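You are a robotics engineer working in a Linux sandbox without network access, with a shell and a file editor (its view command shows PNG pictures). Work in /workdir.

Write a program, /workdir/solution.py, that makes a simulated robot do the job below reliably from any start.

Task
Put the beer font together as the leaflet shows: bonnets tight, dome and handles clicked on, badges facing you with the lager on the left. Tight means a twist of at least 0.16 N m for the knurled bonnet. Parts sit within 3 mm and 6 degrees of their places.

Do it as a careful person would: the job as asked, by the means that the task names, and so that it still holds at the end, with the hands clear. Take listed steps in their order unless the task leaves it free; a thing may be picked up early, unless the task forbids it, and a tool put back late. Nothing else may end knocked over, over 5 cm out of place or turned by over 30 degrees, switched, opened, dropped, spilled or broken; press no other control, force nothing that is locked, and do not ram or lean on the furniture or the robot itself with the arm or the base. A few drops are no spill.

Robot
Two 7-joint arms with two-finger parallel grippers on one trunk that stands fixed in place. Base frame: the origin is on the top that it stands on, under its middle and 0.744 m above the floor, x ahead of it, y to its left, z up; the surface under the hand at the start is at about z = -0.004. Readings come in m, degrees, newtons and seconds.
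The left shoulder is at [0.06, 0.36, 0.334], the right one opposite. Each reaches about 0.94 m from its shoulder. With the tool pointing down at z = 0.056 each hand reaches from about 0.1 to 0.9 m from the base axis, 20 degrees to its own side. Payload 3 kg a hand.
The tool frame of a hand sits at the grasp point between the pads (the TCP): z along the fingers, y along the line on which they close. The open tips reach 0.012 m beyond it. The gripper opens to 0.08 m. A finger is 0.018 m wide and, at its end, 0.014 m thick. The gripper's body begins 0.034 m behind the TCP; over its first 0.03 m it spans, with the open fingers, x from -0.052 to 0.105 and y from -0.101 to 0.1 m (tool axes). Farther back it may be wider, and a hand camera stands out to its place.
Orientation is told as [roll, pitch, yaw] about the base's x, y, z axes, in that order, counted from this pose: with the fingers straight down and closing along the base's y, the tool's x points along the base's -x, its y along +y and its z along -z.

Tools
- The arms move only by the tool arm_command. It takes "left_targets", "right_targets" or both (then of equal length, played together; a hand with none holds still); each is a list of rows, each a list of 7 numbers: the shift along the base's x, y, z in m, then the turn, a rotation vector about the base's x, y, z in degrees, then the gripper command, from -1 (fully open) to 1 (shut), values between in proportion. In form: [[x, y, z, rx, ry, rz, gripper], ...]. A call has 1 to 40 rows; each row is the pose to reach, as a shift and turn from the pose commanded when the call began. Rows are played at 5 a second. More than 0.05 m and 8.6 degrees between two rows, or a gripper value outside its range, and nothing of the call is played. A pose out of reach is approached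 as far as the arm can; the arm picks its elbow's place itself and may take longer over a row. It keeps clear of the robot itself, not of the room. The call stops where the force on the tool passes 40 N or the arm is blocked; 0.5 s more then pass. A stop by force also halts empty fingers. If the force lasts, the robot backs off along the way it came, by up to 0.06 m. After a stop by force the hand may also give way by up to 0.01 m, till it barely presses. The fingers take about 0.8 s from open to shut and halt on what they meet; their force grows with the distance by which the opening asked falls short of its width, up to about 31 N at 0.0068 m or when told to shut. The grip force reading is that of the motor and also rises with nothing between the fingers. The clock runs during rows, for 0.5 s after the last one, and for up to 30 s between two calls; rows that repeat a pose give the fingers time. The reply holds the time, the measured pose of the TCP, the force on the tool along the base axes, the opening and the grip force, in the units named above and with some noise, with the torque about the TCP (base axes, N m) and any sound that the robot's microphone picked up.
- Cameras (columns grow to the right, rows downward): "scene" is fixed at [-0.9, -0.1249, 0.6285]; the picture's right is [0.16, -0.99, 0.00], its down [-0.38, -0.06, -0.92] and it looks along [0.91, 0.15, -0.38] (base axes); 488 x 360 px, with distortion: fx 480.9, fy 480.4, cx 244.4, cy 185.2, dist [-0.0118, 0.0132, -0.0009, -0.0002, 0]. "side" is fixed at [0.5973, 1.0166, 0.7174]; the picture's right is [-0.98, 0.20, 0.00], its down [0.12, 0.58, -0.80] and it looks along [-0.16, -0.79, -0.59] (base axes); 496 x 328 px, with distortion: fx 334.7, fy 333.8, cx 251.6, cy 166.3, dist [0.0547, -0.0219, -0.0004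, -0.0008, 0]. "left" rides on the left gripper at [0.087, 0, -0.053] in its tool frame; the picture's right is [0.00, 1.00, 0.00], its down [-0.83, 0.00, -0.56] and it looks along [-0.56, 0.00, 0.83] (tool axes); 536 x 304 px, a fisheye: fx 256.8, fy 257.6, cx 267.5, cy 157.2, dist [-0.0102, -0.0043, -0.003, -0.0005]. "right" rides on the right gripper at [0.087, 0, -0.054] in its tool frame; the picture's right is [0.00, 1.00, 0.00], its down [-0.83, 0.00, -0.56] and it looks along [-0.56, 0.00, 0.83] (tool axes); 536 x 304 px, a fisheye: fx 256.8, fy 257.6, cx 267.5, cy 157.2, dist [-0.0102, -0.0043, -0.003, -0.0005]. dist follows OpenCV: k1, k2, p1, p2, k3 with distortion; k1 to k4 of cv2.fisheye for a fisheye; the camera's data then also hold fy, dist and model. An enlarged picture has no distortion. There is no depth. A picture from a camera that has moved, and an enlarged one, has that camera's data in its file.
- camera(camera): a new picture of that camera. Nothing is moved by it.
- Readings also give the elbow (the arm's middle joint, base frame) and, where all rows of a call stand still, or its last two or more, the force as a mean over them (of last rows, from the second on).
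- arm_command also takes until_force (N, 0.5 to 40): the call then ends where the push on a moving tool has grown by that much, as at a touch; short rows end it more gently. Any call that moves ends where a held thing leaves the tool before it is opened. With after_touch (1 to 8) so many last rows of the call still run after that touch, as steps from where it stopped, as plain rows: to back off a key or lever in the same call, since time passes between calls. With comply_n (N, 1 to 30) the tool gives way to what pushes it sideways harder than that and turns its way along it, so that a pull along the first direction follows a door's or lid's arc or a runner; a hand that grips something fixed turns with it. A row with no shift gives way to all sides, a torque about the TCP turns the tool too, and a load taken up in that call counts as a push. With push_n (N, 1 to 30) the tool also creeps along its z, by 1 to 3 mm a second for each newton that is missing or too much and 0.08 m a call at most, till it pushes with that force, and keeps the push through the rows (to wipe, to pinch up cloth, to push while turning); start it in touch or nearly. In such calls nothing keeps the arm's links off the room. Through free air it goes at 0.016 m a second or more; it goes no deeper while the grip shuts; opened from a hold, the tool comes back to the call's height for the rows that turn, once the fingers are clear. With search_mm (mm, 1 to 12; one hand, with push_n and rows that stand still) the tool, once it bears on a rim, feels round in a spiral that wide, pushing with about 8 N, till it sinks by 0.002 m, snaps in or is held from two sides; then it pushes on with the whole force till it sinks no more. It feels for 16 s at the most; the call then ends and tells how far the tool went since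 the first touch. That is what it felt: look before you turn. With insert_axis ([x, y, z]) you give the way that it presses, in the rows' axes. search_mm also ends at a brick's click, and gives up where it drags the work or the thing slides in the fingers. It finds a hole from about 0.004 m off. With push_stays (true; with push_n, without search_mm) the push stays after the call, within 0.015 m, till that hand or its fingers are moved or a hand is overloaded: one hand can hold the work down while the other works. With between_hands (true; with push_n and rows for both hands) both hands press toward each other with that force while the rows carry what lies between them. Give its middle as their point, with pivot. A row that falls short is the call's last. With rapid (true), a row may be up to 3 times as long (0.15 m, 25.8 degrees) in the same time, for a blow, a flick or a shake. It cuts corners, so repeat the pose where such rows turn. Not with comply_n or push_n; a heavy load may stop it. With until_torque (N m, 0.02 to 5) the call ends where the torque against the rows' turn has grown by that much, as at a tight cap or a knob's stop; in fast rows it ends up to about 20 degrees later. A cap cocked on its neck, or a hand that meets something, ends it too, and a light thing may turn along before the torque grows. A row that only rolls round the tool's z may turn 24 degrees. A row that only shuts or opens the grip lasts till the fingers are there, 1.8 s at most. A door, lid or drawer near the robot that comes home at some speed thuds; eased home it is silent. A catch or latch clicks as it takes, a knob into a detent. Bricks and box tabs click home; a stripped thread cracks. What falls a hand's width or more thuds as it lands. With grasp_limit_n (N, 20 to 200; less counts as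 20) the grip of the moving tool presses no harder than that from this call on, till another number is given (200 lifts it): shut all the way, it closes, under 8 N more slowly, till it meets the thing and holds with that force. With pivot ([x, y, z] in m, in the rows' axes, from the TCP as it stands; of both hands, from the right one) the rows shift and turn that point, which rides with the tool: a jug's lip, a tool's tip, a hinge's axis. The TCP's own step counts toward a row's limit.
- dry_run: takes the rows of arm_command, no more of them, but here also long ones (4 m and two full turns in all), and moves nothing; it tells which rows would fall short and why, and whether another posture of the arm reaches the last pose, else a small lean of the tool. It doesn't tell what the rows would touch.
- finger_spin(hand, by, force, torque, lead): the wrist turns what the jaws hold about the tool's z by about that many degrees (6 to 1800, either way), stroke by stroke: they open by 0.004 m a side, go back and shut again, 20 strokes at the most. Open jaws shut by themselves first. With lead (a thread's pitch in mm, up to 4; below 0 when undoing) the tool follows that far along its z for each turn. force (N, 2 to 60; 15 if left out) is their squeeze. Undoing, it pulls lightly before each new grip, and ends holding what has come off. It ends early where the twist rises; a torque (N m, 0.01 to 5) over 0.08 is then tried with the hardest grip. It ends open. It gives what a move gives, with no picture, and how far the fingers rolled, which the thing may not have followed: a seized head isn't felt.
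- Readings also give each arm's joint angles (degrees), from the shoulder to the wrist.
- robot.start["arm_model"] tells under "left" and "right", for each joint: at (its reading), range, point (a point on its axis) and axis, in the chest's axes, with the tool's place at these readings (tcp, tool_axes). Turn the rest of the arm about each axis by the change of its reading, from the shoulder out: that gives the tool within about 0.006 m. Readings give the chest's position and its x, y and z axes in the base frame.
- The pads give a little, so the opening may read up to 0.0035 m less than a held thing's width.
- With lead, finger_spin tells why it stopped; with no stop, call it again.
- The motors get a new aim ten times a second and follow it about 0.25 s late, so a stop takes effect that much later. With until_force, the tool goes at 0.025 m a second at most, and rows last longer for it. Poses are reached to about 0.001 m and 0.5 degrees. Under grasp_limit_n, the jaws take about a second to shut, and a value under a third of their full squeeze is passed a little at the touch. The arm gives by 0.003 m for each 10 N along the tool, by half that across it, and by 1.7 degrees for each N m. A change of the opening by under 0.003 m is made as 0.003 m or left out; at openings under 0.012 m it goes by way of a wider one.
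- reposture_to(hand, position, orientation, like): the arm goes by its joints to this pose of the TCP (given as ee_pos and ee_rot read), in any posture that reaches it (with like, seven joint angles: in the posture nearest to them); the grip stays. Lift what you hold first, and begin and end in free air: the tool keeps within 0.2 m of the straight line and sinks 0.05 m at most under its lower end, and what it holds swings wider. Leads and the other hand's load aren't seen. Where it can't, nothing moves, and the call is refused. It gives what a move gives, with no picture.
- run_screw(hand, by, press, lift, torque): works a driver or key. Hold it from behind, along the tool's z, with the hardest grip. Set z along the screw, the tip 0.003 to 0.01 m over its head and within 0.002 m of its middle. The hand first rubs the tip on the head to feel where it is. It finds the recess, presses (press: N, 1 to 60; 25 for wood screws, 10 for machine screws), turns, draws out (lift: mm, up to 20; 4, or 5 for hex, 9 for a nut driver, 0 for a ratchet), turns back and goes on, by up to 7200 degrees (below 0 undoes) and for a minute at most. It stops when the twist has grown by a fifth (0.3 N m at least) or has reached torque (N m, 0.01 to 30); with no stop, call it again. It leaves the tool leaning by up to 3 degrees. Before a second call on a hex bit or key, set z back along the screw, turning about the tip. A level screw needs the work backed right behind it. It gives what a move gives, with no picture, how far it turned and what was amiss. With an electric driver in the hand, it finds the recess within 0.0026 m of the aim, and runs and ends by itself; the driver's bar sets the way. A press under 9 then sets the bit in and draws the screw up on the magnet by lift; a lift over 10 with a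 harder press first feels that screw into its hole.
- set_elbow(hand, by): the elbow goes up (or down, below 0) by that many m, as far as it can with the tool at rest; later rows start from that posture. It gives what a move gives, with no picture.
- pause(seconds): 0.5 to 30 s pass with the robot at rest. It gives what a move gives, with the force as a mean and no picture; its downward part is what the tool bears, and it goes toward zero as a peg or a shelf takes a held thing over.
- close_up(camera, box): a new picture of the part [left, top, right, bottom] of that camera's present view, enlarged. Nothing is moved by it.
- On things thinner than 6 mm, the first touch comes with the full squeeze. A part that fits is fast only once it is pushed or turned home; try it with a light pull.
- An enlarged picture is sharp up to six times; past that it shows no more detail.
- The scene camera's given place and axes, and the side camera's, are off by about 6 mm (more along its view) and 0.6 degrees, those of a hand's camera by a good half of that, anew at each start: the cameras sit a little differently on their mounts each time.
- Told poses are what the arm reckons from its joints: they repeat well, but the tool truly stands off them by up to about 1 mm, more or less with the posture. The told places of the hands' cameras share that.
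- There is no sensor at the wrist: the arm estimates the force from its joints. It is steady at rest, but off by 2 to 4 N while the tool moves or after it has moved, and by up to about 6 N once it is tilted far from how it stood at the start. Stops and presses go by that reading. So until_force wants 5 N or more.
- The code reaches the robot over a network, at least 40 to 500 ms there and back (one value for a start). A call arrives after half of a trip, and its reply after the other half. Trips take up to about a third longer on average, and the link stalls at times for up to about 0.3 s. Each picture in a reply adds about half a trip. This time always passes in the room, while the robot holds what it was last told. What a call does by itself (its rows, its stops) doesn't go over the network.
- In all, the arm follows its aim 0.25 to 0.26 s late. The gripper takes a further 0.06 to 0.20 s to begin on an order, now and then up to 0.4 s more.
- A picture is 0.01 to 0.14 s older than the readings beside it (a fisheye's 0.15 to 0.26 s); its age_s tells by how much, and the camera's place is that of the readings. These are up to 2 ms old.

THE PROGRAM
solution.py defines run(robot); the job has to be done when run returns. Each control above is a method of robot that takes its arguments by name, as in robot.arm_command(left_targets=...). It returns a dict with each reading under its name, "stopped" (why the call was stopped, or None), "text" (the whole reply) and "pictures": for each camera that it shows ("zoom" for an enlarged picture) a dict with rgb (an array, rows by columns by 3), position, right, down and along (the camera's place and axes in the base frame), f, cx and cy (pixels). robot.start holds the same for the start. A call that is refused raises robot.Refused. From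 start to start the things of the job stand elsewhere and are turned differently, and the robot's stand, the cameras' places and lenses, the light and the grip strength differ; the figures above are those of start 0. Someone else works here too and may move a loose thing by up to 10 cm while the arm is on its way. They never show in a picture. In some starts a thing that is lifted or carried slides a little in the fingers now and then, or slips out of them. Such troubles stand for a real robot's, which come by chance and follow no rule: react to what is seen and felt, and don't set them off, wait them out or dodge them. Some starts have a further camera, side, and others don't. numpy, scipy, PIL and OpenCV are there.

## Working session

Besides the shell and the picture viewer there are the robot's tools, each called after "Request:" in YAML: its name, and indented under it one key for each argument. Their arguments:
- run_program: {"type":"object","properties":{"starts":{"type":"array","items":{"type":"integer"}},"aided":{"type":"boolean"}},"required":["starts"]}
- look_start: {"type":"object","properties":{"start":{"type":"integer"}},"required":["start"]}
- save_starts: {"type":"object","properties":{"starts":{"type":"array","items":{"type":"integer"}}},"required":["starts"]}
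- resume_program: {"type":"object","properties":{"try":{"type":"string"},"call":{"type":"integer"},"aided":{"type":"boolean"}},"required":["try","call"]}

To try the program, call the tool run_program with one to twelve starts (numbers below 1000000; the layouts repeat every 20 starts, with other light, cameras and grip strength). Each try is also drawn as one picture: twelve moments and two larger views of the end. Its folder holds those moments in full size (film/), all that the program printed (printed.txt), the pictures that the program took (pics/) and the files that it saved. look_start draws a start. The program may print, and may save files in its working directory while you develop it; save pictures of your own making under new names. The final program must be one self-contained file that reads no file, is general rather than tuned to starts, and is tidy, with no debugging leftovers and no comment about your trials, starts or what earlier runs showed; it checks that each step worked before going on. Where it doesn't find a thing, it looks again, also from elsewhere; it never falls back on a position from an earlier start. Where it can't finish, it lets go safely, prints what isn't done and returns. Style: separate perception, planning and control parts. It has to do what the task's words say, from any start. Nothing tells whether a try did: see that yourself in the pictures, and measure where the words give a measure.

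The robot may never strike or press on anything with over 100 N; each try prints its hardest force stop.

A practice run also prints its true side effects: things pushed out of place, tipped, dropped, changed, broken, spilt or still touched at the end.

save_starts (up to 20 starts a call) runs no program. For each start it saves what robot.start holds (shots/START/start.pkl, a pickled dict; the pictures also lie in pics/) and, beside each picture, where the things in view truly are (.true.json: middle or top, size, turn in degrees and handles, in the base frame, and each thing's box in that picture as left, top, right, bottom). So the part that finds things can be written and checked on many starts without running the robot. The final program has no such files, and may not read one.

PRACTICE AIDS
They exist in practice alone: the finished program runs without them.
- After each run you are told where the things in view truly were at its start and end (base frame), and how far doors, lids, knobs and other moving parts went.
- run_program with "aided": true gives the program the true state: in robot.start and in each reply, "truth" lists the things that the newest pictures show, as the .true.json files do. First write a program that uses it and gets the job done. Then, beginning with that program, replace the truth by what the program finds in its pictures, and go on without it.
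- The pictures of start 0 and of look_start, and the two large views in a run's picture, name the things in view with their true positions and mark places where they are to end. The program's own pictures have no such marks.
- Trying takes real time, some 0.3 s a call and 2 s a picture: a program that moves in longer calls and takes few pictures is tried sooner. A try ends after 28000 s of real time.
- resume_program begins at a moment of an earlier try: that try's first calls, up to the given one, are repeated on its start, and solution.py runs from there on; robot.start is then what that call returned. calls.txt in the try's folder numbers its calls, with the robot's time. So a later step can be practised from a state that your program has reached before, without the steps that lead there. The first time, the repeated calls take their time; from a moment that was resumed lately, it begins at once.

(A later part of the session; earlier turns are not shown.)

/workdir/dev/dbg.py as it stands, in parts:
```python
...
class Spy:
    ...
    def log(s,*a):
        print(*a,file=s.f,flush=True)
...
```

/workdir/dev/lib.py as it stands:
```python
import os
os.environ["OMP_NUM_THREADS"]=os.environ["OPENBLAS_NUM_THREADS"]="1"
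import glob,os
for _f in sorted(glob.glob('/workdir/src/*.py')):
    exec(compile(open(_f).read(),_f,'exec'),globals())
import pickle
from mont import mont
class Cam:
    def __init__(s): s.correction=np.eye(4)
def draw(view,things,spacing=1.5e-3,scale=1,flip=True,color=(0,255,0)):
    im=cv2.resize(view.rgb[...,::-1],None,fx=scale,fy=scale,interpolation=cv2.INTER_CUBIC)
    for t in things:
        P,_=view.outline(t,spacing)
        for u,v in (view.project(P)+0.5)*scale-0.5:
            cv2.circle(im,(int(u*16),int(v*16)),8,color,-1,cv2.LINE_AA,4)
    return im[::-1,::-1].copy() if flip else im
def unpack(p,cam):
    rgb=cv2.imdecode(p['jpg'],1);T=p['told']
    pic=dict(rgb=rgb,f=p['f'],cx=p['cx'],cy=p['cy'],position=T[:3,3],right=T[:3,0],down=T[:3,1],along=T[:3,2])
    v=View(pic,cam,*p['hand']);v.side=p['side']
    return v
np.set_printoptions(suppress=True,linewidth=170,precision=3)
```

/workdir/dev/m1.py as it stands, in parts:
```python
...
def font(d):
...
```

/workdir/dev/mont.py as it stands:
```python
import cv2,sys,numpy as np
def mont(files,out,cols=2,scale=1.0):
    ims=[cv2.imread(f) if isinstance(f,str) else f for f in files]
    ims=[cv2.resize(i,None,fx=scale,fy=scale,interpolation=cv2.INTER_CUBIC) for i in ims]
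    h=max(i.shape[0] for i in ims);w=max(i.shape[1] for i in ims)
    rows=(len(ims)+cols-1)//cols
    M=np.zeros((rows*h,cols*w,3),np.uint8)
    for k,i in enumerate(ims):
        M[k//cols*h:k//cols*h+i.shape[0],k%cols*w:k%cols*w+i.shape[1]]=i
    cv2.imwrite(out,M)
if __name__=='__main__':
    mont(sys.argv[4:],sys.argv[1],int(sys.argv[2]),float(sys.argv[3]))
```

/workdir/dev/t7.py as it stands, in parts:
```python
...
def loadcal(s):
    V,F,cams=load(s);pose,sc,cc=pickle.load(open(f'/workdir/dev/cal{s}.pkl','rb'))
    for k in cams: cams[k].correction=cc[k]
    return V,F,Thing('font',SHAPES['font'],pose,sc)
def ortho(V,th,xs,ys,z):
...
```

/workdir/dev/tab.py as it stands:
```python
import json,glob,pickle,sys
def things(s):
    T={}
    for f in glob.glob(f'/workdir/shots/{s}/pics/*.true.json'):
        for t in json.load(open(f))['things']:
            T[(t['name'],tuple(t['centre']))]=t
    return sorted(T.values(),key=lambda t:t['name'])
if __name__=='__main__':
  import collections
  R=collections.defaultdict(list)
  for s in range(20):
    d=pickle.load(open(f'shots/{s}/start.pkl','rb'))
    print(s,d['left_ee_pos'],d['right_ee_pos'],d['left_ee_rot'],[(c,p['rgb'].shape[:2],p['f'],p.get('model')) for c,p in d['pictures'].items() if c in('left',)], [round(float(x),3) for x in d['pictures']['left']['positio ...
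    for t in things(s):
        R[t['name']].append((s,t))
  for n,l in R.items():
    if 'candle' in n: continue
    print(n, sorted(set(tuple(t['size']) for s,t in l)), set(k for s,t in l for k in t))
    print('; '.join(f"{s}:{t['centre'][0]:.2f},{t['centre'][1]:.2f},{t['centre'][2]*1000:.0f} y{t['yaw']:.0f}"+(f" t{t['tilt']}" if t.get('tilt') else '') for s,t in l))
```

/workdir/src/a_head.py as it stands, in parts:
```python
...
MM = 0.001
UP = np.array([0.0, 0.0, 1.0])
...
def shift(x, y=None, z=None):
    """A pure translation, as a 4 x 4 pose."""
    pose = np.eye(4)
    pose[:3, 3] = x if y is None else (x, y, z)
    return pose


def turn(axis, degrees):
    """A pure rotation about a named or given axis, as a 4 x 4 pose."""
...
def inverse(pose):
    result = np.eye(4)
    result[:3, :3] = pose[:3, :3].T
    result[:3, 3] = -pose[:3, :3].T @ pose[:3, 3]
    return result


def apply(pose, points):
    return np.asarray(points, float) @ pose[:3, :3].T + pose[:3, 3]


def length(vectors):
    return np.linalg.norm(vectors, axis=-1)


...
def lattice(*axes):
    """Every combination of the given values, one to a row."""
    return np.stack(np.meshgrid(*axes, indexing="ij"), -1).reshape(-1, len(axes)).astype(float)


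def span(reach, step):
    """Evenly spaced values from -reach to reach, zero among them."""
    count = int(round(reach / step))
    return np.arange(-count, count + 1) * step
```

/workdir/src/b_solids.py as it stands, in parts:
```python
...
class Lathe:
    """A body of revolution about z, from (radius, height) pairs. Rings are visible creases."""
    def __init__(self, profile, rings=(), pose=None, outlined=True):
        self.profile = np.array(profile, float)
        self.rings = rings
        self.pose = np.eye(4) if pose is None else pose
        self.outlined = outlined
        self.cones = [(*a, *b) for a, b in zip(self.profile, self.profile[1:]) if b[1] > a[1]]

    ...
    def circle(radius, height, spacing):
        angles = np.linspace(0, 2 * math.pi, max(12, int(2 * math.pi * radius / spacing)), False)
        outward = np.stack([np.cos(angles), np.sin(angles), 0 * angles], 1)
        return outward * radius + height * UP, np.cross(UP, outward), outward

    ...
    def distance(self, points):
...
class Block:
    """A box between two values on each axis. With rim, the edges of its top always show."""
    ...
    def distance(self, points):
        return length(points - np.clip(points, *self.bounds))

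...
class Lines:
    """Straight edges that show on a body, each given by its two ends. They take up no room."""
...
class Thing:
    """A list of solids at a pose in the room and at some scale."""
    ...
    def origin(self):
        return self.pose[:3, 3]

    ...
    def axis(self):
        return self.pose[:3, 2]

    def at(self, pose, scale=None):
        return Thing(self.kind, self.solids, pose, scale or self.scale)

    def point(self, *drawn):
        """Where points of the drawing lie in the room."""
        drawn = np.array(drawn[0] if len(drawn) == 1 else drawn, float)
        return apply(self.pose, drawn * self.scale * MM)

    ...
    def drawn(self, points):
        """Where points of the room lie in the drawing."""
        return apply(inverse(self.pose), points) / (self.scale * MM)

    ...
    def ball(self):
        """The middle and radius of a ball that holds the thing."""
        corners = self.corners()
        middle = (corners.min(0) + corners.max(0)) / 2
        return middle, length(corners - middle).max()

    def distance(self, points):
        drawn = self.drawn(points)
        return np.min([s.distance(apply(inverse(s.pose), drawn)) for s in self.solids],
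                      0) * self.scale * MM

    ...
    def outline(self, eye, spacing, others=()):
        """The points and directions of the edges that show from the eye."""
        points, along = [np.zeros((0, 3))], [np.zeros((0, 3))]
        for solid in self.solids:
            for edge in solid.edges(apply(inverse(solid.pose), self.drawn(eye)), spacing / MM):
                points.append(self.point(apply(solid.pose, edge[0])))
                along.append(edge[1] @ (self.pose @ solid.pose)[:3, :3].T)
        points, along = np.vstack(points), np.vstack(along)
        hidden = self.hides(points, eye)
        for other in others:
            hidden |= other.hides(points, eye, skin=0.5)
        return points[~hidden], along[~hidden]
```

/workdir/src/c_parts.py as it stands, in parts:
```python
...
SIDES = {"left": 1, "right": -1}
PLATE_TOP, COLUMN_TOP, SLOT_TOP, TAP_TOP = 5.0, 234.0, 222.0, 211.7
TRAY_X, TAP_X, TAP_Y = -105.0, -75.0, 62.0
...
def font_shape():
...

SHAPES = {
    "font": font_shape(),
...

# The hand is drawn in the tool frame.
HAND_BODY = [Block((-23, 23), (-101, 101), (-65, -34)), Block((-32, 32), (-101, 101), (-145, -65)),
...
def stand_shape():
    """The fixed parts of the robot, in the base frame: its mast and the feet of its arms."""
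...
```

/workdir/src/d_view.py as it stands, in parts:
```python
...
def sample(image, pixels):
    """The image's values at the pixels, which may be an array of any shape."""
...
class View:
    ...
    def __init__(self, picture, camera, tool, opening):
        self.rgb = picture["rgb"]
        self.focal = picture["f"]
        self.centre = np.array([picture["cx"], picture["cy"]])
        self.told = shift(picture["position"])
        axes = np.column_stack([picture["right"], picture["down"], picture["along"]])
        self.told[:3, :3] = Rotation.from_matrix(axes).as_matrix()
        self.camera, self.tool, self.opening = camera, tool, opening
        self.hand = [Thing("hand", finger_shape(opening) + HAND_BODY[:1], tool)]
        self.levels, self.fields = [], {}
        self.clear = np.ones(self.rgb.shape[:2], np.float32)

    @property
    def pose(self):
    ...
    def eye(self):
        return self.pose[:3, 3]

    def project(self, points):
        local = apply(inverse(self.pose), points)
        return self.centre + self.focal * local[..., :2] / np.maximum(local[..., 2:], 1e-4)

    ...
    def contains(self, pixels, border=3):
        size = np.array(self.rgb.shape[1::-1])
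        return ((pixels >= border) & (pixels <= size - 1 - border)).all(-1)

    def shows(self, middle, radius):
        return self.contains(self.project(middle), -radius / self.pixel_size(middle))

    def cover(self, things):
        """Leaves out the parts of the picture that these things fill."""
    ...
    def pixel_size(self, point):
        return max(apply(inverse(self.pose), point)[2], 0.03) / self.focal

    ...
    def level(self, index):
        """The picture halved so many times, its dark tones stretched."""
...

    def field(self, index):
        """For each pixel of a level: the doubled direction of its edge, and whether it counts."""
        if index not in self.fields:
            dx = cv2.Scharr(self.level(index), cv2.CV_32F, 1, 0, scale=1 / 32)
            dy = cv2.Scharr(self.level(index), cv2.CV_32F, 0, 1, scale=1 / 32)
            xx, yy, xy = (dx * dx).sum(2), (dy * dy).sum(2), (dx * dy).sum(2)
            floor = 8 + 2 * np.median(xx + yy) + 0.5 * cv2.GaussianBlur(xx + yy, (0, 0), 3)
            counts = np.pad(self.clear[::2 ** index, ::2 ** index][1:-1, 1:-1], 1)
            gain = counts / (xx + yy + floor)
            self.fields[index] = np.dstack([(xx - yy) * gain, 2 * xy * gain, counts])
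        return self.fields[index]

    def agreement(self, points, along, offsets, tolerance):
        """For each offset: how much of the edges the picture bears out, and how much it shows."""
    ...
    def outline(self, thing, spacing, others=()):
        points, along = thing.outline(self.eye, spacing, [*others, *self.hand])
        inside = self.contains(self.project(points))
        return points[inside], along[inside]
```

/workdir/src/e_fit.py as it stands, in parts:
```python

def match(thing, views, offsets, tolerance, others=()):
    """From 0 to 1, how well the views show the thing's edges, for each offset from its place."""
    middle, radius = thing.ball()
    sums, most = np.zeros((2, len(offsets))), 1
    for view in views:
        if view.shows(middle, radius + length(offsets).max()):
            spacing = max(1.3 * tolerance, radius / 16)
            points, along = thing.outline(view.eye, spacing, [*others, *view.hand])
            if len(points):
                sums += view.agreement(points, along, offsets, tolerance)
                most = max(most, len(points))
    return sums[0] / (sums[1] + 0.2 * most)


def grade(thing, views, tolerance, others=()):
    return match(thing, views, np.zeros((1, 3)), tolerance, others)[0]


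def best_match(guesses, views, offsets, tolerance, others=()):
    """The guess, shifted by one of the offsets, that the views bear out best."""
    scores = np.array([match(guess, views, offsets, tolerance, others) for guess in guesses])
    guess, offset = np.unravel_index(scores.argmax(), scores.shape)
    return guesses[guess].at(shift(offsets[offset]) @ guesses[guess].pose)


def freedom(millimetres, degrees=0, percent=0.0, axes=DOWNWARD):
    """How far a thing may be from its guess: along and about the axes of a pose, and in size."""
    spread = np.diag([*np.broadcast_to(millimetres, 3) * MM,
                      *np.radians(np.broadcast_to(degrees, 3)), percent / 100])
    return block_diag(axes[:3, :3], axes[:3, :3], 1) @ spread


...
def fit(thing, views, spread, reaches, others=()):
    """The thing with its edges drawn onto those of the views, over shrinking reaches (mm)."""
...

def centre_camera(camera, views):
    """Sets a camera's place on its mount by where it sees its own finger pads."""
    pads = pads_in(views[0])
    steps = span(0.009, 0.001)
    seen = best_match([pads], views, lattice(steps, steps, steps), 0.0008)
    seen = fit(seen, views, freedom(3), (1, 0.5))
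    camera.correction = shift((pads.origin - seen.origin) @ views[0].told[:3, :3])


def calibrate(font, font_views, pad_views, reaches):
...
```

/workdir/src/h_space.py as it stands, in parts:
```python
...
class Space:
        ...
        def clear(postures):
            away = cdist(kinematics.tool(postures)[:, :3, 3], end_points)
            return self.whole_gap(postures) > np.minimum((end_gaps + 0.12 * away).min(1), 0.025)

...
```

```bash
cd /workdir && python3 - <<'EOF'
p='src/c_parts.py';s=open(p).read()
a=s.index('SHAPES = {');b=s.index('# The hand is drawn')
s=s[:a]+'''def rack_shape():
    solids = [Block((-60, 60), (-115, 115), (0, RACK_TOP), rim=True)]
    solids += [Block((-42, -28), (y - 29, y + 29), (RACK_TOP, 22), outlined=False)
               for y in (-50, 50)]
    solids += [Lathe([(r, RACK_TOP), (r, 17)], [(r, 17), (r - 3.7, 17)], shift(35, y, 0))
               for r, y in ((15.8, 85), (15.8, 30), (13.2, -30), (13.2, -85))]
    return solids


def leaflet_shape():
    return [Block((0, 185), (-202, 202), (0, 1)),
            Block((0, 2), (-202, 202), (0, 290), pose=turn("y", 27))]


def tray_shape():
    solids = [Block((-45, 45), (-90, 90), (0, 2), outlined=False)]
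    for side in (1, -1):
        solids += [Block((side * 42.3, side * 45.2), (-90, 90), (0, 24)),
                   Block((-45, 45), (side * 87.3, side * 90.2), (0, 24))]
    return solids


class Kind:
    """What is known of a kind of thing.

    Its colour is a range each of redness, yellowness and brightness, and shows at the probes.
    It is sought in steps of grain. Each rest is a way to lie on a level top, with the turn about
    the vertical after which it looks the same; the usual rests come first.
    """

    def __init__(self, solids, colour, probes, grain, rests, usual=1):
        self.solids, self.colour, self.probes = solids, np.array(colour).T, np.array(probes, float)
        self.grain, self.rests, self.usual = grain * MM, rests, usual


def upright(period=0):
    return np.eye(4), period


def lying(radius, middle, tilt=90, period=180):
    return shift(0, 0, radius) @ turn("y", tilt) @ shift(0, 0, -middle), period


def upturned(height, period=0):
    return shift(0, 0, height) @ turn("y", 180), period


BLACK = ((-0.3, 0.4), (-0.3, 0.4), (0, 0.55))
HOLE = ((-0.5, 1.0), (-0.5, 1.2), (0, 0.42))
WHITE = ((-0.15, 0.3), (-0.15, 0.36), (0.68, 9))
STEEL = ((-0.2, 0.32), (-0.2, 0.42), (0.4, 9))
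RED = ((0.7, 9), (-0.5, 0.7), (0.4, 9))
COPPER = ((0.38, 1.1), (0.15, 1.8), (0.4, 9))
YELLOW = ((0.1, 0.75), (0.6, 9), (0.7, 9))
GREEN = ((-9, 0.0), (0.25, 9), (0.25, 9))
BADGE = [Block((-4, 4), (-25.9, 25.9), (0, 57.8), rim=True)]

KINDS = {
    "plate": Kind([Block((-105, 105), (-110, 110), (0.3, 4.5))], BLACK,
                  lattice((0, -80, 80), (0, -80, 80), [5]), 8, [upright(90)]),
    "leaflet": Kind(leaflet_shape(), WHITE, lattice([3], span(180, 60), [6]), 10, [upright(360)]),
    "tray": Kind(tray_shape(), STEEL, lattice((0, -25, 25), (0, -65, 65), [8]), 5,
                 [upright(180), upturned(24, 180)]),
    "grid": Kind([Block((-41, 41), (-86, 86), (0, 3.5)), Lathe([(8, 3.5), (8, 19.6)], [(8, 19.6)])],
                 BLACK, lattice((0, -30, 30), (0, -75, 75), [3]), 5, [upright(180)]),
    "seal": Kind([Lathe([(7.7, 0), (7.7, 9)], [(7.7, 9), (3.8, 9)])], RED,
                 lattice((4, -4), (4, -4), [9]), 1.6, [upright(), lying(7.7, 4.5)]),
    "piston": Kind([Lathe([(8, 0), (8, 15), (6, 15), (6, 48), (5.3, 50)], [(5.3, 50), (8, 15)])],
                   WHITE, lattice([0], [0], (25, 5, 14, 36, 46)), 2.2,
                   [upright(), lying(7.4, 25, 93.5, 360), upturned(50)], 2),
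    "bonnet": Kind([Lathe([(17, 0), (17, 14.7)], [(17, 14.7), (6.8, 14.7)])], HOLE,
                   lattice((0, -2.5, 2.5), (0, -2.5, 2.5), [14]), 2.2,
                   [upright(), upturned(14.7), lying(17, 7.4, 90, 360)]),
    "dome": Kind([Lathe([(20.5, 0), (20.5, 8.3), (26, 8.3), (26, 19.2), (20, 23), (11, 26.5),
                         (0, 28)], [(26, 19.2)])], COPPER,
                 lattice((0, -12, 12), (0, -12, 12), [20]), 3, [upright(), upturned(28)]),
    "lager badge": Kind(BADGE, YELLOW, lattice([0], (0, -20, 20), (50, 25)), 3,
                        [upright(180), lying(4, 29, 90, 360)]),
    "cider badge": Kind(BADGE, GREEN, lattice([0], (0, -20, 20), (50, 25)), 3,
                        [upright(180), lying(4, 29, 90, 360)]),
    "handle": Kind([Lathe([(10.45, 0), (10.45, 18), (12.7, 65.4), (7.8, 71.8)])], BLACK,
                   lattice([0], [0], (36, 6, 20, 52, 65)), 2.8,
                   [lying(12.4, 36, 87, 360), upright(), upturned(72)], 2),
}

'''+s[b:]
s=s.replace("PLATE_TOP, COLUMN_TOP, SLOT_TOP, TAP_TOP = 5.0, 234.0","PLATE_TOP, RACK_TOP, COLUMN_TOP, SLOT_TOP, TAP_TOP = 5.0, 9.5, 234.0")
open(p,'w').write(s)
p='src/d_view.py';s=open(p).read()
s=s.replace('''    def field(self, index):''','''    def tinted(self, points, colour):
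        """For each point: whether it has a colour in that range, and whether it is seen at all."""
        pixels = self.project(points)
        seen = self.seen(pixels) > 0.9
        red, green, blue = 5.0 + sample(self.smooth, pixels[seen]).T
        found = np.stack([np.log(red / green), np.log(green / blue),
                          np.maximum(red, green) / self.light], 1)
        result = np.array([seen, seen], float)
        result[0, seen] = ((found > colour[0]) & (found < colour[1])).all(1)
        return result

    def field(self, index):''')
s=s.replace('''        self.levels, self.fields = [], {}
''','''        self.levels, self.fields = [], {}
        self.smooth = cv2.blur(self.rgb, (3, 3))
        self.light = np.clip(np.percentile(self.smooth[::4, ::4, 0], 70), 110, 190)
''')
open(p,'w').write(s)
EOF
cat > src/f_find.py <<'EOF'

def tint_share(views, points, colour):
    """For each point, the share of the views in which it has the colour."""
    middle = points.mean(0)
    radius = length(points - middle).max() + 0.01
    hits, seen = sum((view.tinted(points, colour) for view in views if view.shows(middle, radius)),
                     np.zeros((2, len(points))))
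    return hits / (seen + 0.01)


def merit(thing, views, tolerance, others):
    """From 0 to 1, how well edges and colour together bear a thing out."""
    kind = KINDS[thing.kind]
    tint = tint_share(views, thing.point(kind.probes), kind.colour).mean()
    return grade(thing, views, tolerance, others) * min(1, 0.3 + tint)


def resting(name, rest, scale):
    """A thing in one of its rests over the origin, in all the turns worth telling apart."""
    kind, (pose, period) = KINDS[name], rest
    pose = pose.copy()
    pose[:3, 3] *= scale * MM
    thing = Thing(name, kind.solids, pose, scale)
    count = math.ceil(math.radians(period) * thing.ball()[1] / (2.4 * kind.grain))
    return [thing.at(turn("z", yaw) @ pose) for yaw in np.linspace(0, period, count or 1, False)]


def sweep(name, rests, scale, views, spots, count):
    """So many of the likeliest guesses for a thing that rests on one of the spots."""
    kind, scores, guesses = KINDS[name], [], []
    for rest in rests:
        turns = resting(name, rest, scale)
        height = turns[0].point(kind.probes[0]) * (1 if len(turns) == 1 else UP)
        likely = spots[tint_share(views, spots + height, kind.colour) > 0.34]
        cells = np.floor(likely[:, :2] / 0.14) @ [1, 100]
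        for cell in np.unique(cells):
            here = likely[cells == cell]
            middle = here.mean(0)
            table = np.array([match(guess.at(shift(middle) @ guess.pose), views, here - middle,
                                    kind.grain) for guess in turns])
            best = table.max(0)
            for _ in range(3):
                index = best.argmax()
                guess = turns[table[:, index].argmax()]
                scores.append(best[index])
                guesses.append(guess.at(shift(here[index]) @ guess.pose))
                best[length(here - here[index]) < 5 * kind.grain] = -1
    return [guesses[index] for index in np.argsort(scores)[::-1][:count] if scores[index] > 0]


def is_lying(thing):
    return abs(thing.axis[2]) < 0.6


def reversed_ends(thing):
    """A lying thing turned end for end about its middle."""
    middle = thing.ball()[0]
    return thing.at(shift(middle) @ turn("z", 180) @ shift(-middle) @ thing.pose)


def settle(guess, views, finest, others):
    """Fits a guess to the views, a lying one both ways round. Returns its merit and the fit."""
    grain = KINDS[guess.kind].grain / MM
    reaches = np.geomspace(1.6 * grain, finest, 4)
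    spread = freedom((5, 5, 4), (10, 10, 15)) if is_lying(guess) else freedom((5, 5, 3), (1, 1, 10))
    fits = [fit(start, views, spread, reaches, others)
            for start in ([guess, reversed_ends(guess)] if is_lying(guess) else [guess])]
    return max(((merit(thing, views, 0.7 * finest * MM, others), thing) for thing in fits),
               key=lambda pair: pair[0])


def find_font(views):
    """A first guess at the font, from its dark plate and then from its whole outline."""
    spots = lattice(np.arange(0, 0.75, 0.008), span(0.5, 0.008), [-0.005])
    guesses = [Thing("font", font_shape(), plate.pose @ turn("z", yaw + more)
                     @ shift(0.06 * scale, 0, 0), scale)
               for plate in sweep("plate", KINDS["plate"].rests, 1.0, views, spots, 2)
               for yaw, more, scale in lattice(range(0, 360, 90), (-2, 2), (0.96, 1.04))]
    near = span(0.016, 0.004)
    return best_match(guesses, views, lattice(near, near, span(0.008, 0.008)), 0.005)


def find_rack(font, views):
    guess = Thing("rack", rack_shape(), font.pose, font.scale)
    offsets = lattice(span(0.1, 0.004), span(0.1, 0.004) - 0.27, [0]) @ font.pose[:3, :3].T
    return fit(best_match([guess], views, offsets, 0.003), views, freedom((5, 5, 0), (0, 0, 5)),
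               (4, 3, 1.5))


def find_leaflet(font, views):
    """The leaflet, which faces much as the font does, or None."""
    kind = KINDS["leaflet"]
    offsets = lattice(span(0.35, kind.grain), span(0.6, kind.grain), [0]) @ font.pose[:3, :3].T
    offsets = offsets[tint_share(views, font.origin + offsets, kind.colour) > 0.2]
    guesses = [Thing("leaflet", kind.solids, font.pose @ turn("z", yaw), scale)
               for yaw, scale in lattice(span(8, 4), (0.98, 1.05))]
    if not len(offsets):
        return None
    leaflet = fit(best_match(guesses, views, offsets, 0.008), views,
                  freedom((20, 20, 0), (0, 0, 5), 5), (14, 10, 6, 3))
    return leaflet if grade(leaflet, views, 0.003) > 0.25 else None

EOF
cat > dev/t10.py <<'EOF'
from t7 import *
import time,sys
from tab import things
NAMES={'tray':1,'grid':1,'dome':1,'lager badge':1,'cider badge':1,'seal':2,'bonnet':2,'handle':2,'piston':2}
stand=Thing('s',stand_shape(),np.eye(4))
for s in map(int,sys.argv[1:]):
    V,F,f=loadcal(s);T=things(s);t=time.time()
    for v in V: v.cover([stand])
    f0=find_font(V);print(s,'font',((f0.origin-f.origin)*1e3).round(),f'{time.time()-t:.1f}s',end=' ');t=time.time()
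    for v in V: v.cover([Thing('f',f.solids[2:],f.pose,f.scale)])
    r=find_rack(f,V);l=find_leaflet(f,V);L=[x for x in T if 'leaflet' in x['name']]
    print('rack',(apply(inverse(f.pose),r.origin)*1e3).round(),'leaf',round(grade(l,V,.003),2),L and l.drawn(L[0]['centre']).round(),f'{time.time()-t:.1f}s')
    for v in V: v.cover([l])
    found=[]
    for n,c in NAMES.items():
        t=time.time();k=KINDS[n]
        spots=lattice(np.arange(-0.25,0.75,k.grain),span(0.66,k.grain),[f.origin[2]])
        spots=spots[apply(inverse(f.pose),spots)[:,0]<0.3]
        for th,top in((f,PLATE_TOP),(r,RACK_TOP)):
            spots[th.solids[0].distance(th.drawn(spots))<1,2]+=top*MM*f.scale
        G=sweep(n,k.rests[:k.usual],f.scale,V,spots,4*c);t1=time.time()
        oth=[r]+found
        R=sorted([settle(g,V,1.5,[o for o in oth if o.distance(g.ball()[0][None])[0]<g.ball()[1]+0.03]) for g in G],key=lambda p:-p[0])
        out=[];keep=[]
        for m,th in R:
            if any(length(th.ball()[0]-o.ball()[0])<0.02 for o in keep): continue
            keep.append(th)
            e=min([length(th.ball()[0]-x['centre']) for x in T if n in x['name']]+[9])
            out.append(f'{m:.2f}{"L" if is_lying(th) else ""}:{e*1e3:.0f}')
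        found+=keep[:c]
        print(f'   {n[:6]} {t1-t:.0f}+{time.time()-t1:.0f}s',' '.join(out[:c+1]),end=';')
    print()
EOF
sed -i "s/SHAPES\['font'\]/font_shape()/" dev/t7.py; cd dev; (python3 t10.py 0 1 2 3 4 > /tmp/a.txt 2>&1 &  python3 t10.py 5 6 7 8 9 10 > /tmp/b.txt 2>&1; wait); cat /tmp/a.txt /tmp/b.txt
```

```text
Still running in the background as job /tmp/bash_jobs.1000/4f9b1fbab265 (pid 2294).
```

```bash
sleep 100; cat /tmp/a.txt /tmp/b.txt; ps aux --sort=-%cpu | head -5 | cut -c1-150
```

```text
USER       PID %CPU %MEM    VSZ   RSS TTY      STAT START   TIME COMMAND
root         1  0.2  0.3  64892 12928 ?        S<Ll 02:27   0:09 /process_api --firecracker-init --addr 0.0.0.0:2024 --max-ws-buffer-size 32768 --bloc
```

```bash
pkill -INT -f t10.py; sleep 2; pkill -f t10.py; grep -v '^ \{2,4\}[A-Za-z~^]*.*line\|Traceback' /tmp/a.txt /tmp/b.txt -h | grep 'font \|tray' | cut -c1-420; cd /workdir/dev; timeout 400 python3 -u -m cProfile -s tottime t10.py 10 | head -24 | cut -c1-420
```

```text
5 font [ 2. -3. -6.] 12.2s rack [ -20. -270.    0.] leaf 0.54 [-131.  571.  133.] 5.5s
   tray 87+1s 0.44:7 0.11:522;   grid 20+0s 0.74:1 0.47:22;   dome 1+1s 0.65:1 0.23:574;   lager  0+0s 0.68:1;   cider  0+0s 0.57:2 0.12:31;   seal 1+1s 0.67:1 0.65:1 0.21:497;   bonnet 1+1s 0.52:2 0.51:1 0.25:242;   handle 26+1s 0.69L:1 0.65L:1 0.27L:609;   piston 101+2s 0.70L:1 0.68L:1 0.08L:643;
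6 font [-0.  0.  6.] 12.1s rack [ -23. -270.    0.] leaf 0.62 [] 5.2s
   tray 64+1s 0.51:4 0.40:21;   grid 16+0s 0.73:1 0.41:33;   dome 0+1s 0.62:1 0.27:605;   lager  1+1s 0.66:1;   cider  0+0s 0.57:2;   seal 1+0s 0.61:1 0.61:0;   bonnet 1+1s 0.49:1 0.45:1 0.21:354;   handle 26+1s 0.73L:1 0.65L:1 0.45L:387;   piston 76+1s 0.64:1 0.60:1 0.37L:455;
7 font [ 2. -0.  5.] 11.9s rack [ -23. -270.    0.] leaf 0.42 [-104.  483.  122.] 5.1s
10 font [-2. -1.  6.] 12.8s rack [ -23. -270.    0.] leaf 0.52 [-122.  532.  131.] 2.3s
   tray 62+1s 0.45:5 0.28:1010;   grid 22+1s 0.73:2 0.37:30;   dome 1+1s 0.60:2 0.20:629;   lager  3+1s 0.73:2 0.30:103;   cider  1+1s 0.66:2 0.26:25;   seal 1+1s 0.68:2 0.66:2 0.05:456;   bonnet 1+1s 0.47:0 0.45:2 0.17:268;   handle 35+2s 0.49L:2 0.48L:3 0.39L:145;   piston 50+2s 0.70L:1 0.61:1 0.46L:407;
         120892971 function calls (120863611 primitive calls) in 202.299 seconds

   Ordered by: internal time

   ncalls  tottime  percall  cumtime  percall filename:lineno(function)
  6078444   31.564    0.000   31.564    0.000 {method 'reduce' of 'numpy.ufunc' objects}
    67684   28.479    0.000   60.228    0.001 d_view.py:113(agreement)
    74240   15.945    0.000   15.945    0.000 {remap}
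  4611723   13.570    0.000   14.301    0.000 a_head.py:49(apply)
   616632   10.533    0.000   36.363    0.000 b_solids.py:105(hides)
  2598317    9.708    0.000   14.672    0.000 a_head.py:42(inverse)
   807577    6.037    0.000   22.724    0.000 b_solids.py:6(line_points)
  2123918    5.986    0.000   11.136    0.000 _linalg.py:2623(norm)
    54078    5.214    0.000    7.524    0.000 b_solids.py:49(hides)
    70673    4.894    0.000  123.912    0.002 b_solids.py:196(outline)
   449641    4.443    0.000   25.262    0.000 b_solids.py:29(edges)
  2609722    3.660    0.000    4.992    0.000 _twodim_base_impl.py:176(eye)
   258684    3.211    0.000   10.664    0.000 numeric.py:1556(cross)
    67684    3.189    0.000    3.189    0.000 {built-in method numpy._core._multiarray_umath.c_einsum}
   807577    2.981    0.000    5.211    0.000 _shape_base_impl.py:1211(tile)
   321432    2.696    0.000    6.459    0.000 d_view.py:40(project)
  1553448    2.595    0.000    4.066    0.000 numeric.py:1420(normalize_axis_tuple)
```

```bash
cd /workdir && python3 - <<'EOF'
p='src/c_parts.py';s=open(p).read()
a=s.index('BLACK = ');b=s.index('BADGE = ')
s=s[:a]+'''BLACK = ((-0.25, 0.3), (-0.3, 0.3), (0, 0.55))
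HOLE = ((-0.5, 1.0), (-0.5, 1.0), (0, 0.42))
PAPER = ((-0.1, 0.1), (-0.1, 0.1), (0.6, 9))
WHITE = ((-0.15, 0.19), (-0.15, 0.21), (0.68, 9))
STEEL = ((-0.2, 0.17), (-0.2, 0.3), (0.4, 9))
RED = ((0.68, 9), (-0.6, 0.6), (0.4, 9))
COPPER = ((0.38, 1.1), (0.05, 1.7), (0.4, 9))
YELLOW = ((0.1, 0.7), (0.55, 9), (0.7, 9))
GREEN = ((-9, -0.03), (0.2, 9), (0.25, 9))
'''+s[b:]
s=s.replace('''    "leaflet": Kind(leaflet_shape(), WHITE, lattice([3], span(180, 60), [6]), 10, [upright(360)]),\n''','')
s=s.replace("def lying(radius, middle, tilt=90, period=180):","def lying(radius, middle, tilt=90):").replace("shift(0, 0, -middle), period","shift(0, 0, -middle), 180").replace(", 90, 360)",")").replace(", 360)",")")
a=s.index('def tray_shape');b=s.index('class Kind')
s=s[:a]+'''def tray_shape():
    corners = np.array([(45.3, 90.5), (-45.3, 90.5), (-45.3, -90.5), (45.3, -90.5)])
    solids = [Block((-45, 45), (-90, 90), (0, 2)),
              Lines([[(*a, 23.8), (*b, 23.8)] for a, b in zip(corners, np.roll(corners, 1, 0))])]
    for side in (1, -1):
        solids += [Block((side * 42.3, side * 45), (-90, 90), (0, 24), outlined=False),
                   Block((-45, 45), (side * 87.3, side * 90), (0, 24), outlined=False)]
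    return solids


'''+s[b:]
s=s.replace("(0, -65, 65), [8]), 5,","(0, -65, 65), [8]), 6,").replace("(0, -75, 75), [3]), 5,","(0, -75, 75), [3]), 6,").replace("46)), 2.2,","46)), 2.6,")
open(p,'w').write(s)

p='src/b_solids.py';s=open(p).read()
s=s.replace("self.pose = np.eye(4) if pose is None else pose\n","self.pose = np.eye(4) if pose is None else pose\n        self.into = inverse(self.pose)\n").replace("self.pose = np.eye(4)\n","self.pose = self.into = np.eye(4)\n")
s=s.replace("inverse(s.pose)","s.into").replace("inverse(solid.pose)","solid.into")
open(p,'w').write(s)

p='src/d_view.py';s=open(p).read()
s=s.replace("red, green, blue = 5.0 + sample(self.smooth, pixels[seen]).T","red, green, blue = ((5.0 + sample(self.smooth, pixels[seen])) / self.camera.cast).T")
s=s.replace('''            floor = 8 + 2 * np.median(xx + yy) + 0.5 * cv2.GaussianBlur(xx + yy, (0, 0), 3)
            counts = np.pad(self.clear[::2 ** index, ::2 ** index][1:-1, 1:-1], 1)
            gain = counts / (xx + yy + floor)
            self.fields[index] = np.dstack([(xx - yy) * gain, 2 * xy * gain, counts])
''','''            floor = (2 * np.median(xx + yy) + 0.5 * cv2.GaussianBlur(xx + yy, (0, 0), 3)
                     + (self.level(index)[..., 1] / 85) ** 3)
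            edges = np.dstack([xx - yy, 2 * xy]) / (xx + yy + floor)[..., None]
            edges -= 0.7 * cv2.GaussianBlur(edges, (0, 0), 8)  # wood grain runs one way all over
            counts = np.pad(self.clear[::2 ** index, ::2 ** index][1:-1, 1:-1], 1)[..., None]
            self.fields[index] = np.dstack([1.2 * edges * counts, counts])
''')
s=s.replace('''        return self.centre + self.focal * local[..., :2]''','''        return self.centre + self.focal * local[..., :2]''')
s=s.replace('''        local = apply(inverse(self.pose), points)
        return self.centre''','''        pose = self.pose
        local = (points - pose[:3, 3]) @ pose[:3, :3]
        return self.centre''')
open(p,'w').write(s)

p='src/e_fit.py';s=open(p).read()
a=s.index('def match');b=s.index('def grade')
s=s[:a]+'''def match(thing, views, offsets, tolerance, others=(), samples=400):
    """From 0 to 1, how well the views show the thing's edges, for each offset from its place."""
    middle, radius = thing.ball()
    sums, most = np.zeros((2, len(offsets))), 1
    for view in views:
        rows = np.flatnonzero(view.contains(view.project(middle + offsets),
                                            -0.4 * radius / view.pixel_size(middle)))
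        if not len(rows):
            continue
        points, along = thing.outline(view.eye, max(1.3 * tolerance, radius / 16),
                                      [*others, *view.hand])
        if len(points):
            some = np.linspace(0, len(points) - 1, min(samples, len(points))).astype(int)
            for part in np.array_split(rows, len(rows) // 4000 + 1):
                sums[:, part] += view.agreement(points[some], along[some], offsets[part], tolerance)
            most = max(most, len(some))
    return sums[0] / (sums[1] + 0.2 * most)


'''+s[b:]
s=s.replace('''    camera.correction = shift((pads.origin''','''    camera.cast = colour_cast(views)
    camera.correction = shift((pads.origin''')
s=s.replace('''def centre_camera(''','''def colour_cast(views):
    """The colour that the white of the fingers has in these views."""
    colours = []
    for view in views:
        beside_pads = lattice([8.8], np.array([1, -1]) * (view.opening / MM / 2 + 11.5), span(3, 1))
        pixels = view.project(apply(view.tool, beside_pads * MM))
        colours.append(sample(view.smooth, pixels[view.contains(pixels)]))
    white = 5.0 + np.median(np.vstack(colours), 0)
    return white / white.max()


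def centre_camera(''')
s=s.replace('''    camera.cast = colour_cast(views)
    camera.correction = shift((pads.origin - seen.origin) @ views[0].told[:3, :3])
''','''    camera.correction = shift((pads.origin - seen.origin) @ views[0].told[:3, :3])
    camera.cast = colour_cast(views)
''')
s=s.replace('''    steps = span(0.009, 0.001)
    seen = best_match([pads], views, lattice(steps, steps, steps), 0.0008)''','''    offsets = lattice(span(0.01, 0.0008), span(0.01, 0.0008), span(0.015, 0.0015))
    seen = best_match([pads], views, offsets @ views[0].told[:3, :3].T, 0.0008)''')
open(p,'w').write(s)

p='src/f_find.py';s=open(p).read()
s=s.replace("cells = np.floor(likely[:, :2] / 0.14) @ [1, 100]","cells = np.floor(likely[:, :2] / (0.12 if height[2] > 0.018 else 0.4)) @ [1, 100]")
s=s.replace("                                    kind.grain) for guess in turns])","                                    kind.grain, samples=28) for guess in turns])")
s=s.replace("for _ in range(3):","for _ in range(count):")
a=s.index('def find_leaflet')
s=s[:a]+'''def find_leaflet(font, views):
    """The leaflet, which faces much as the font does, or None."""
    spots = font.origin + lattice(span(0.35, 0.01), span(0.6, 0.01), [0])
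    paper = [tint_share(views, spots + font.pose[:3, 0] * ahead, PAPER) for ahead in (0.008, -0.02)]
    offsets = spots[paper[0] - paper[1] > 0.3] - font.origin
    if not len(offsets):
        return None
    guesses = [Thing("leaflet", leaflet_shape(), font.pose @ turn("z", yaw), scale)
               for yaw, scale in lattice(span(9, 3), (0.97, 1.02, 1.07))]
    leaflet = fit(best_match(guesses, views, offsets, 0.008), views,
                  freedom((20, 20, 0), (0, 0, 5), 5), (14, 10, 6, 3))
    return leaflet if grade(leaflet, views, 0.003) > 0.25 else None

'''
open(p,'w').write(s)
p='dev/t7.py';s=open(p).read()
s=s.replace("    for k in cams: cams[k].correction=cc[k]\n","    for k in cams: cams[k].correction=cc[k];cams[k].cast=colour_cast([f for f in F if f.side==k][:2])\n")
open(p,'w').write(s)
p='dev/t10.py';s=open(p).read()
s=s.replace("np.arange(-0.25,0.75,k.grain),span(0.66,k.grain)","np.arange(-0.25,0.75,1.25*k.grain),span(0.66,1.25*k.grain)")
open(p,'w').write(s)
EOF
cd dev; (timeout 500 python3 -u t10.py 0 1 2 3 4 > /tmp/a.txt 2>&1 &  timeout 500 python3 -u t10.py 5 6 7 8 9 10 > /tmp/b.txt 2>&1; wait); cat /tmp/a.txt /tmp/b.txt | sed 's/   / /g'
```

```text
0 font [-2. -1. -9.] 5.9s Traceback (most recent call last):
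  File "/workdir/dev/t10.py", line 11, in <module>
  r=find_rack(f,V);l=find_leaflet(f,V);L=[x for x in T if 'leaflet' in x['name']]
         ~~~~~~~~~~~~^^^^^
  File "/workdir/src/f_find.py", line 93, in find_leaflet
  paper = [tint_share(views, spots + font.pose[:3, 0] * ahead, PAPER) for ahead in (0.008, -0.02)]
     ~~~~~~~~~~^^^^^^^^^^^^^^^^^^^^^^^^^^^^^^^^^^^^^^^^^^^^^^^^
  File "/workdir/src/f_find.py", line 6, in tint_share
  hits, seen = sum((view.tinted(points, colour) for view in views if view.shows(middle, radius)),
       ~~~^^^^^^^^^^^^^^^^^^^^^^^^^^^^^^^^^^^^^^^^^^^^^^^^^^^^^^^^^^^^^^^^^^^^^^^^^^^^^^^
       np.zeros((2, len(points))))
       ^^^^^^^^^^^^^^^^^^^^^^^^^^^
  File "/workdir/src/f_find.py", line 6, in <genexpr>
  hits, seen = sum((view.tinted(points, colour) for view in views if view.shows(middle, radius)),
        ~~~~~~~~~~~^^^^^^^^^^^^^^^^
  File "/workdir/src/d_view.py", line 99, in tinted
  result[0, seen] = ((found > colour[0]) & (found < colour[1])).all(1)
        ^^^^^^^^^^^^^^^^^
ValueError: operands could not be broadcast together with shapes (2540,3) (2,) 
5 font [ 2. -3. -6.] 5.0s Traceback (most recent call last):
  File "/workdir/dev/t10.py", line 11, in <module>
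  r=find_rack(f,V);l=find_leaflet(f,V);L=[x for x in T if 'leaflet' in x['name']]
         ~~~~~~~~~~~~^^^^^
  File "/workdir/src/f_find.py", line 93, in find_leaflet
  paper = [tint_share(views, spots + font.pose[:3, 0] * ahead, PAPER) for ahead in (0.008, -0.02)]
     ~~~~~~~~~~^^^^^^^^^^^^^^^^^^^^^^^^^^^^^^^^^^^^^^^^^^^^^^^^
  File "/workdir/src/f_find.py", line 6, in tint_share
  hits, seen = sum((view.tinted(points, colour) for view in views if view.shows(middle, radius)),
       ~~~^^^^^^^^^^^^^^^^^^^^^^^^^^^^^^^^^^^^^^^^^^^^^^^^^^^^^^^^^^^^^^^^^^^^^^^^^^^^^^^
       np.zeros((2, len(points))))
       ^^^^^^^^^^^^^^^^^^^^^^^^^^^
  File "/workdir/src/f_find.py", line 6, in <genexpr>
  hits, seen = sum((view.tinted(points, colour) for view in views if view.shows(middle, radius)),
        ~~~~~~~~~~~^^^^^^^^^^^^^^^^
  File "/workdir/src/d_view.py", line 99, in tinted
  result[0, seen] = ((found > colour[0]) & (found < colour[1])).all(1)
        ^^^^^^^^^^^^^^^^^
ValueError: operands could not be broadcast together with shapes (1479,3) (2,) 
```

```bash
cd /workdir && sed -i 's/solids, np.array(colour).T, np.array/solids, colour, np.array/' src/c_parts.py && python3 - <<'EOF'
p='/workdir/src/d_view.py';s=open(p).read()
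s=s.replace('''        result[0, seen] = ((found > colour[0]) & (found < colour[1])).all(1)''','''        low, high = np.transpose(colour)
        result[0, seen] = ((found > low) & (found < high)).all(1)''')
open(p,'w').write(s)
EOF
cd dev; (timeout 500 python3 -u t10.py 0 1 2 3 4 > /tmp/a.txt 2>&1 &  timeout 500 python3 -u t10.py 5 6 7 8 9 10 > /tmp/b.txt 2>&1; wait); cat /tmp/a.txt /tmp/b.txt | sed 's/   / /g; s/ [01]+[01]s//g' | tail -24
```

```text
0 font [-2. -1. -9.] 6.2s rack [ -21. -270.  0.] leaf 0.51 [ 95.  -1. 132.] 1.8s
 tray 4+1s 0.43:3 0.42:967; grid 3+1s 0.77:1 0.39:424; dome 0.60:1; lager  0.67:1 0.11:97; cider  0.55:2; seal 0.76:0 0.76:1; bonnet 0.54:1 0.49:1 0.28:435; handle 3+2s 0.63L:1 0.57L:1 0.35L:316; piston 3+1s 0.67:1 0.62:1 0.29L:330;
1 font [ 2.  2. -8.] 5.7s rack [ -21. -270.  0.] leaf 0.54 [-118.  423.  129.] 1.6s
 tray 4+1s 0.40:4 0.35:485; grid 3+1s 0.75:1 0.41:28; dome 0.51:1 0.07:685; lager  0.62:0 0.10:66; cider  0.53:1 0.20:23; seal 0.72:1 0.71:1 0.32:226; bonnet 0.54:2 0.47:1 0.20:463; handle 5+1s 0.71L:1 0.59L:2 0.31L:319; piston 4+1s 0.60:1 0.59:1 0.38L:483;
2 font [-1.  1.  2.] 6.4s rack [ -24. -270.  0.] leaf 0.46 [ 87. 1. 123.] 1.7s
 tray 5+1s 0.41:2 0.24:466; grid 4+1s 0.78:1 0.43:45; dome 0.64:2 0.09:21; lager  0.72:1 0.20:36; cider  0.58:2 0.07:28; seal 0.77:2 0.74:2; bonnet 0.43:1 0.41:2 0.18:534; handle 5+2s 0.49L:2 0.41L:212 0.36L:4; piston 5+1s 0.66:1 0.54:1 0.32L:303;
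3 font [-2. -0.  9.] 5.3s rack [ -24. -270.  0.] leaf 0.37 [ 92.  -9. 129.] 1.5s
 tray 6+1s 0.35:7 0.31:1136; grid 4+1s 0.77:1 0.41:40; dome 0.63:1 0.16:357; lager  0.69:1 0.06:364; cider  0.56:1 0.23:27; seal 0.75:0 0.73:1; bonnet 0.52:0 0.45:1 0.23:363; handle 5+2s 0.64L:1 0.61L:0 0.30L:222; piston 8+1s 0.62:1 0.58:1 0.44L:432;
4 font [-1.  0. -2.] 4.3s rack [ -16. -270.  0.] leaf 0.57 [ 90.  -1. 125.] 1.6s
 tray 4+1s 0.42:2 0.22:821; grid 3+1s 0.74:2 0.37:28; dome 0.65:2 0.08:886; lager  0.60:2 0.04:110; cider  0.53:3 0.17:27; seal 0.76:1 0.76:1; bonnet 0.58:2 0.41:2 0.25:340; handle 4+1s 0.60L:2 0.40L:5 0.33L:209; piston 3+1s 0.67:2 0.62:2 0.30L:589;
5 font [ 2. -3. -6.] 5.2s rack [ -20. -270.  0.] leaf 0.56 [-119.  415.  122.] 1.6s
 tray 7+1s 0.32:5 0.27:631; grid 3+1s 0.78:1 0.42:56; dome 0.61:1 0.16:750; lager  0.65:1 0.27:27; cider  0.51:2 0.05:30; seal 0.77:1 0.75:1 0.19:411; bonnet 0.53:2 0.50:1 0.24:241; handle 4+1s 0.65L:1 0.61L:1 0.18L:445; piston 6+2s 0.75L:1 0.72L:1 0.30L:884;
6 font [-0.  0.  6.] 5.7s rack [ -23. -270.  0.] leaf 0.49 [] 1.7s
 tray 5+1s 0.47:4 0.26:321; grid 3+1s 0.76:1 0.39:33; dome 0.57:1 0.08:605; lager  0.61:1; cider  0.52:2; seal 0.70:0 0.69:1; bonnet 0.48:1 0.44:1 0.18:354; handle 5+1s 0.70L:1 0.59L:1 0.52L:431; piston 7+1s 0.71:1 0.65:1 0.37L:455;
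7 font [ 2. -0.  5.] 5.9s rack [ -23. -270.  0.] leaf 0.52 [ 90.  -0. 125.] 1.6s
 tray 6+1s 0.47:3 0.33:1040; grid 3+1s 0.76:1 0.42:35; dome 0.64:1; lager  0.66:2 0.14:102; cider  0.52:3; seal 0.76:0 0.74:0; bonnet 0.48:2 0.39:3 0.20:377; handle 4+1s 0.55L:1 0.41L:387 0.37L:344; piston 4+1s 0.66L:1 0.65:1 0.33L:364;
8 font [ 1. -2. -2.] 5.4s rack [ -16. -270.  0.] leaf 0.47 [-112.  374.  119.] 1.5s
 tray 5+1s 0.38:4 0.23:542; grid 3+0s 0.75:1 0.44:57; dome 0.57:2 0.14:532; lager  0.68:1 0.17:36; cider  0.52:2 0.06:23; seal 0.76:2 0.75:1 0.07:564; bonnet 0.48:2 0.43:1 0.23:553; handle 4+1s 0.66L:1 0.58L:0 0.21L:485; piston 9+0s 0.51:1 0.42:1 0.33L:964;
9 font [-1.  2. -7.] 4.2s rack [ -16. -270.  0.] leaf 0.49 [ 91.  -4. 127.] 1.6s
 tray 5+1s 0.43:597 0.31:4; grid 3+1s 0.76:1 0.35:310; dome 0.63:1 0.17:391; lager  0.64:1 0.30:23; cider  0.58:1; seal 0.75:1 0.75:1; bonnet 0.47:0 0.40:1 0.25:352; handle 4+1s 0.66:1 0.60L:1 0.51L:381; piston 3+0s 0.66:1 0.57:0 0.39L:937;
10 font [-2. -1.  6.] 4.4s rack [ -23. -270.  0.] leaf 0.36 [-112.  370.  120.] 1.5s
 tray 5+1s 0.47:1 0.31:215; grid 3+1s 0.75:2 0.41:33; dome 0.56:2 0.08:632; lager  0.71:2 0.17:97; cider  0.61:2 0.24:27; seal 0.79:2 0.77:2 0.06:456; bonnet 0.50:0 0.43:2 0.19:268; handle 4+2s 0.47L:2 0.47L:3 0.29L:198; piston 4+1s 0.75L:1 0.66:1 0.39L:720;
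```

```bash
cd /workdir && cat >> dev/lib.py <<'EOF'
def crops(V,th,n=3,size=260,others=(),dots=True,grow=1.5):
    m,r=th.ball();out=[]
    V=sorted([v for v in V if v.seen(v.project(m)[None])[0]>0],key=lambda v:v.pixel_size(m)-v.contains(v.project(m),r/v.pixel_size(m)))
    for v in V[:n]:
        c=v.project(m);k=size/(2*grow*r/v.pixel_size(m));M=np.array([[k,0,size/2-k*c[0]],[0,k,size/2-k*c[1]]])
        im=cv2.warpAffine((255*(v.rgb[...,::-1]/255.)**0.7).astype(np.uint8),M,(size,size),flags=cv2.INTER_CUBIC)
        P,_=v.outline(th,r/12,others)
        if dots:
          for u,w in (v.project(P)-c)*k+size/2: cv2.circle(im,(int(u*16),int(w*16)),10,(0,255,0),-1,cv2.LINE_AA,4)
        out.append(im[::-1,::-1])
    return out+[np.zeros((size,size,3),np.uint8)]*(n-len(out))
EOF
python3 - <<'EOF'
p='/workdir/dev/t10.py';s=open(p).read()
s=s.replace("for s in map(int,sys.argv[1:]):","ims=[]\nfor s in sys.argv[1:]:\n    s,*show=s.split(':');s=int(s)")
s=s.replace("        t=time.time();k=KINDS[n]\n","        t=time.time();k=KINDS[n]\n        if show and n not in show and n!='grid': continue\n")
s=s.replace("        found+=keep[:c]\n","        found+=keep[:c]\n        if n in show:\n            for th in keep[:c+1]: ims+=crops(V,th,2,230)\n")
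s+="if ims: mont(ims,'../v/a.png',8)\n"
open(p,'w').write(s)
EOF
cd dev; python3 t10.py 9:tray:handle 3:tray 7:handle 2:handle 0:tray >/dev/null
```

```text
(no output)
```

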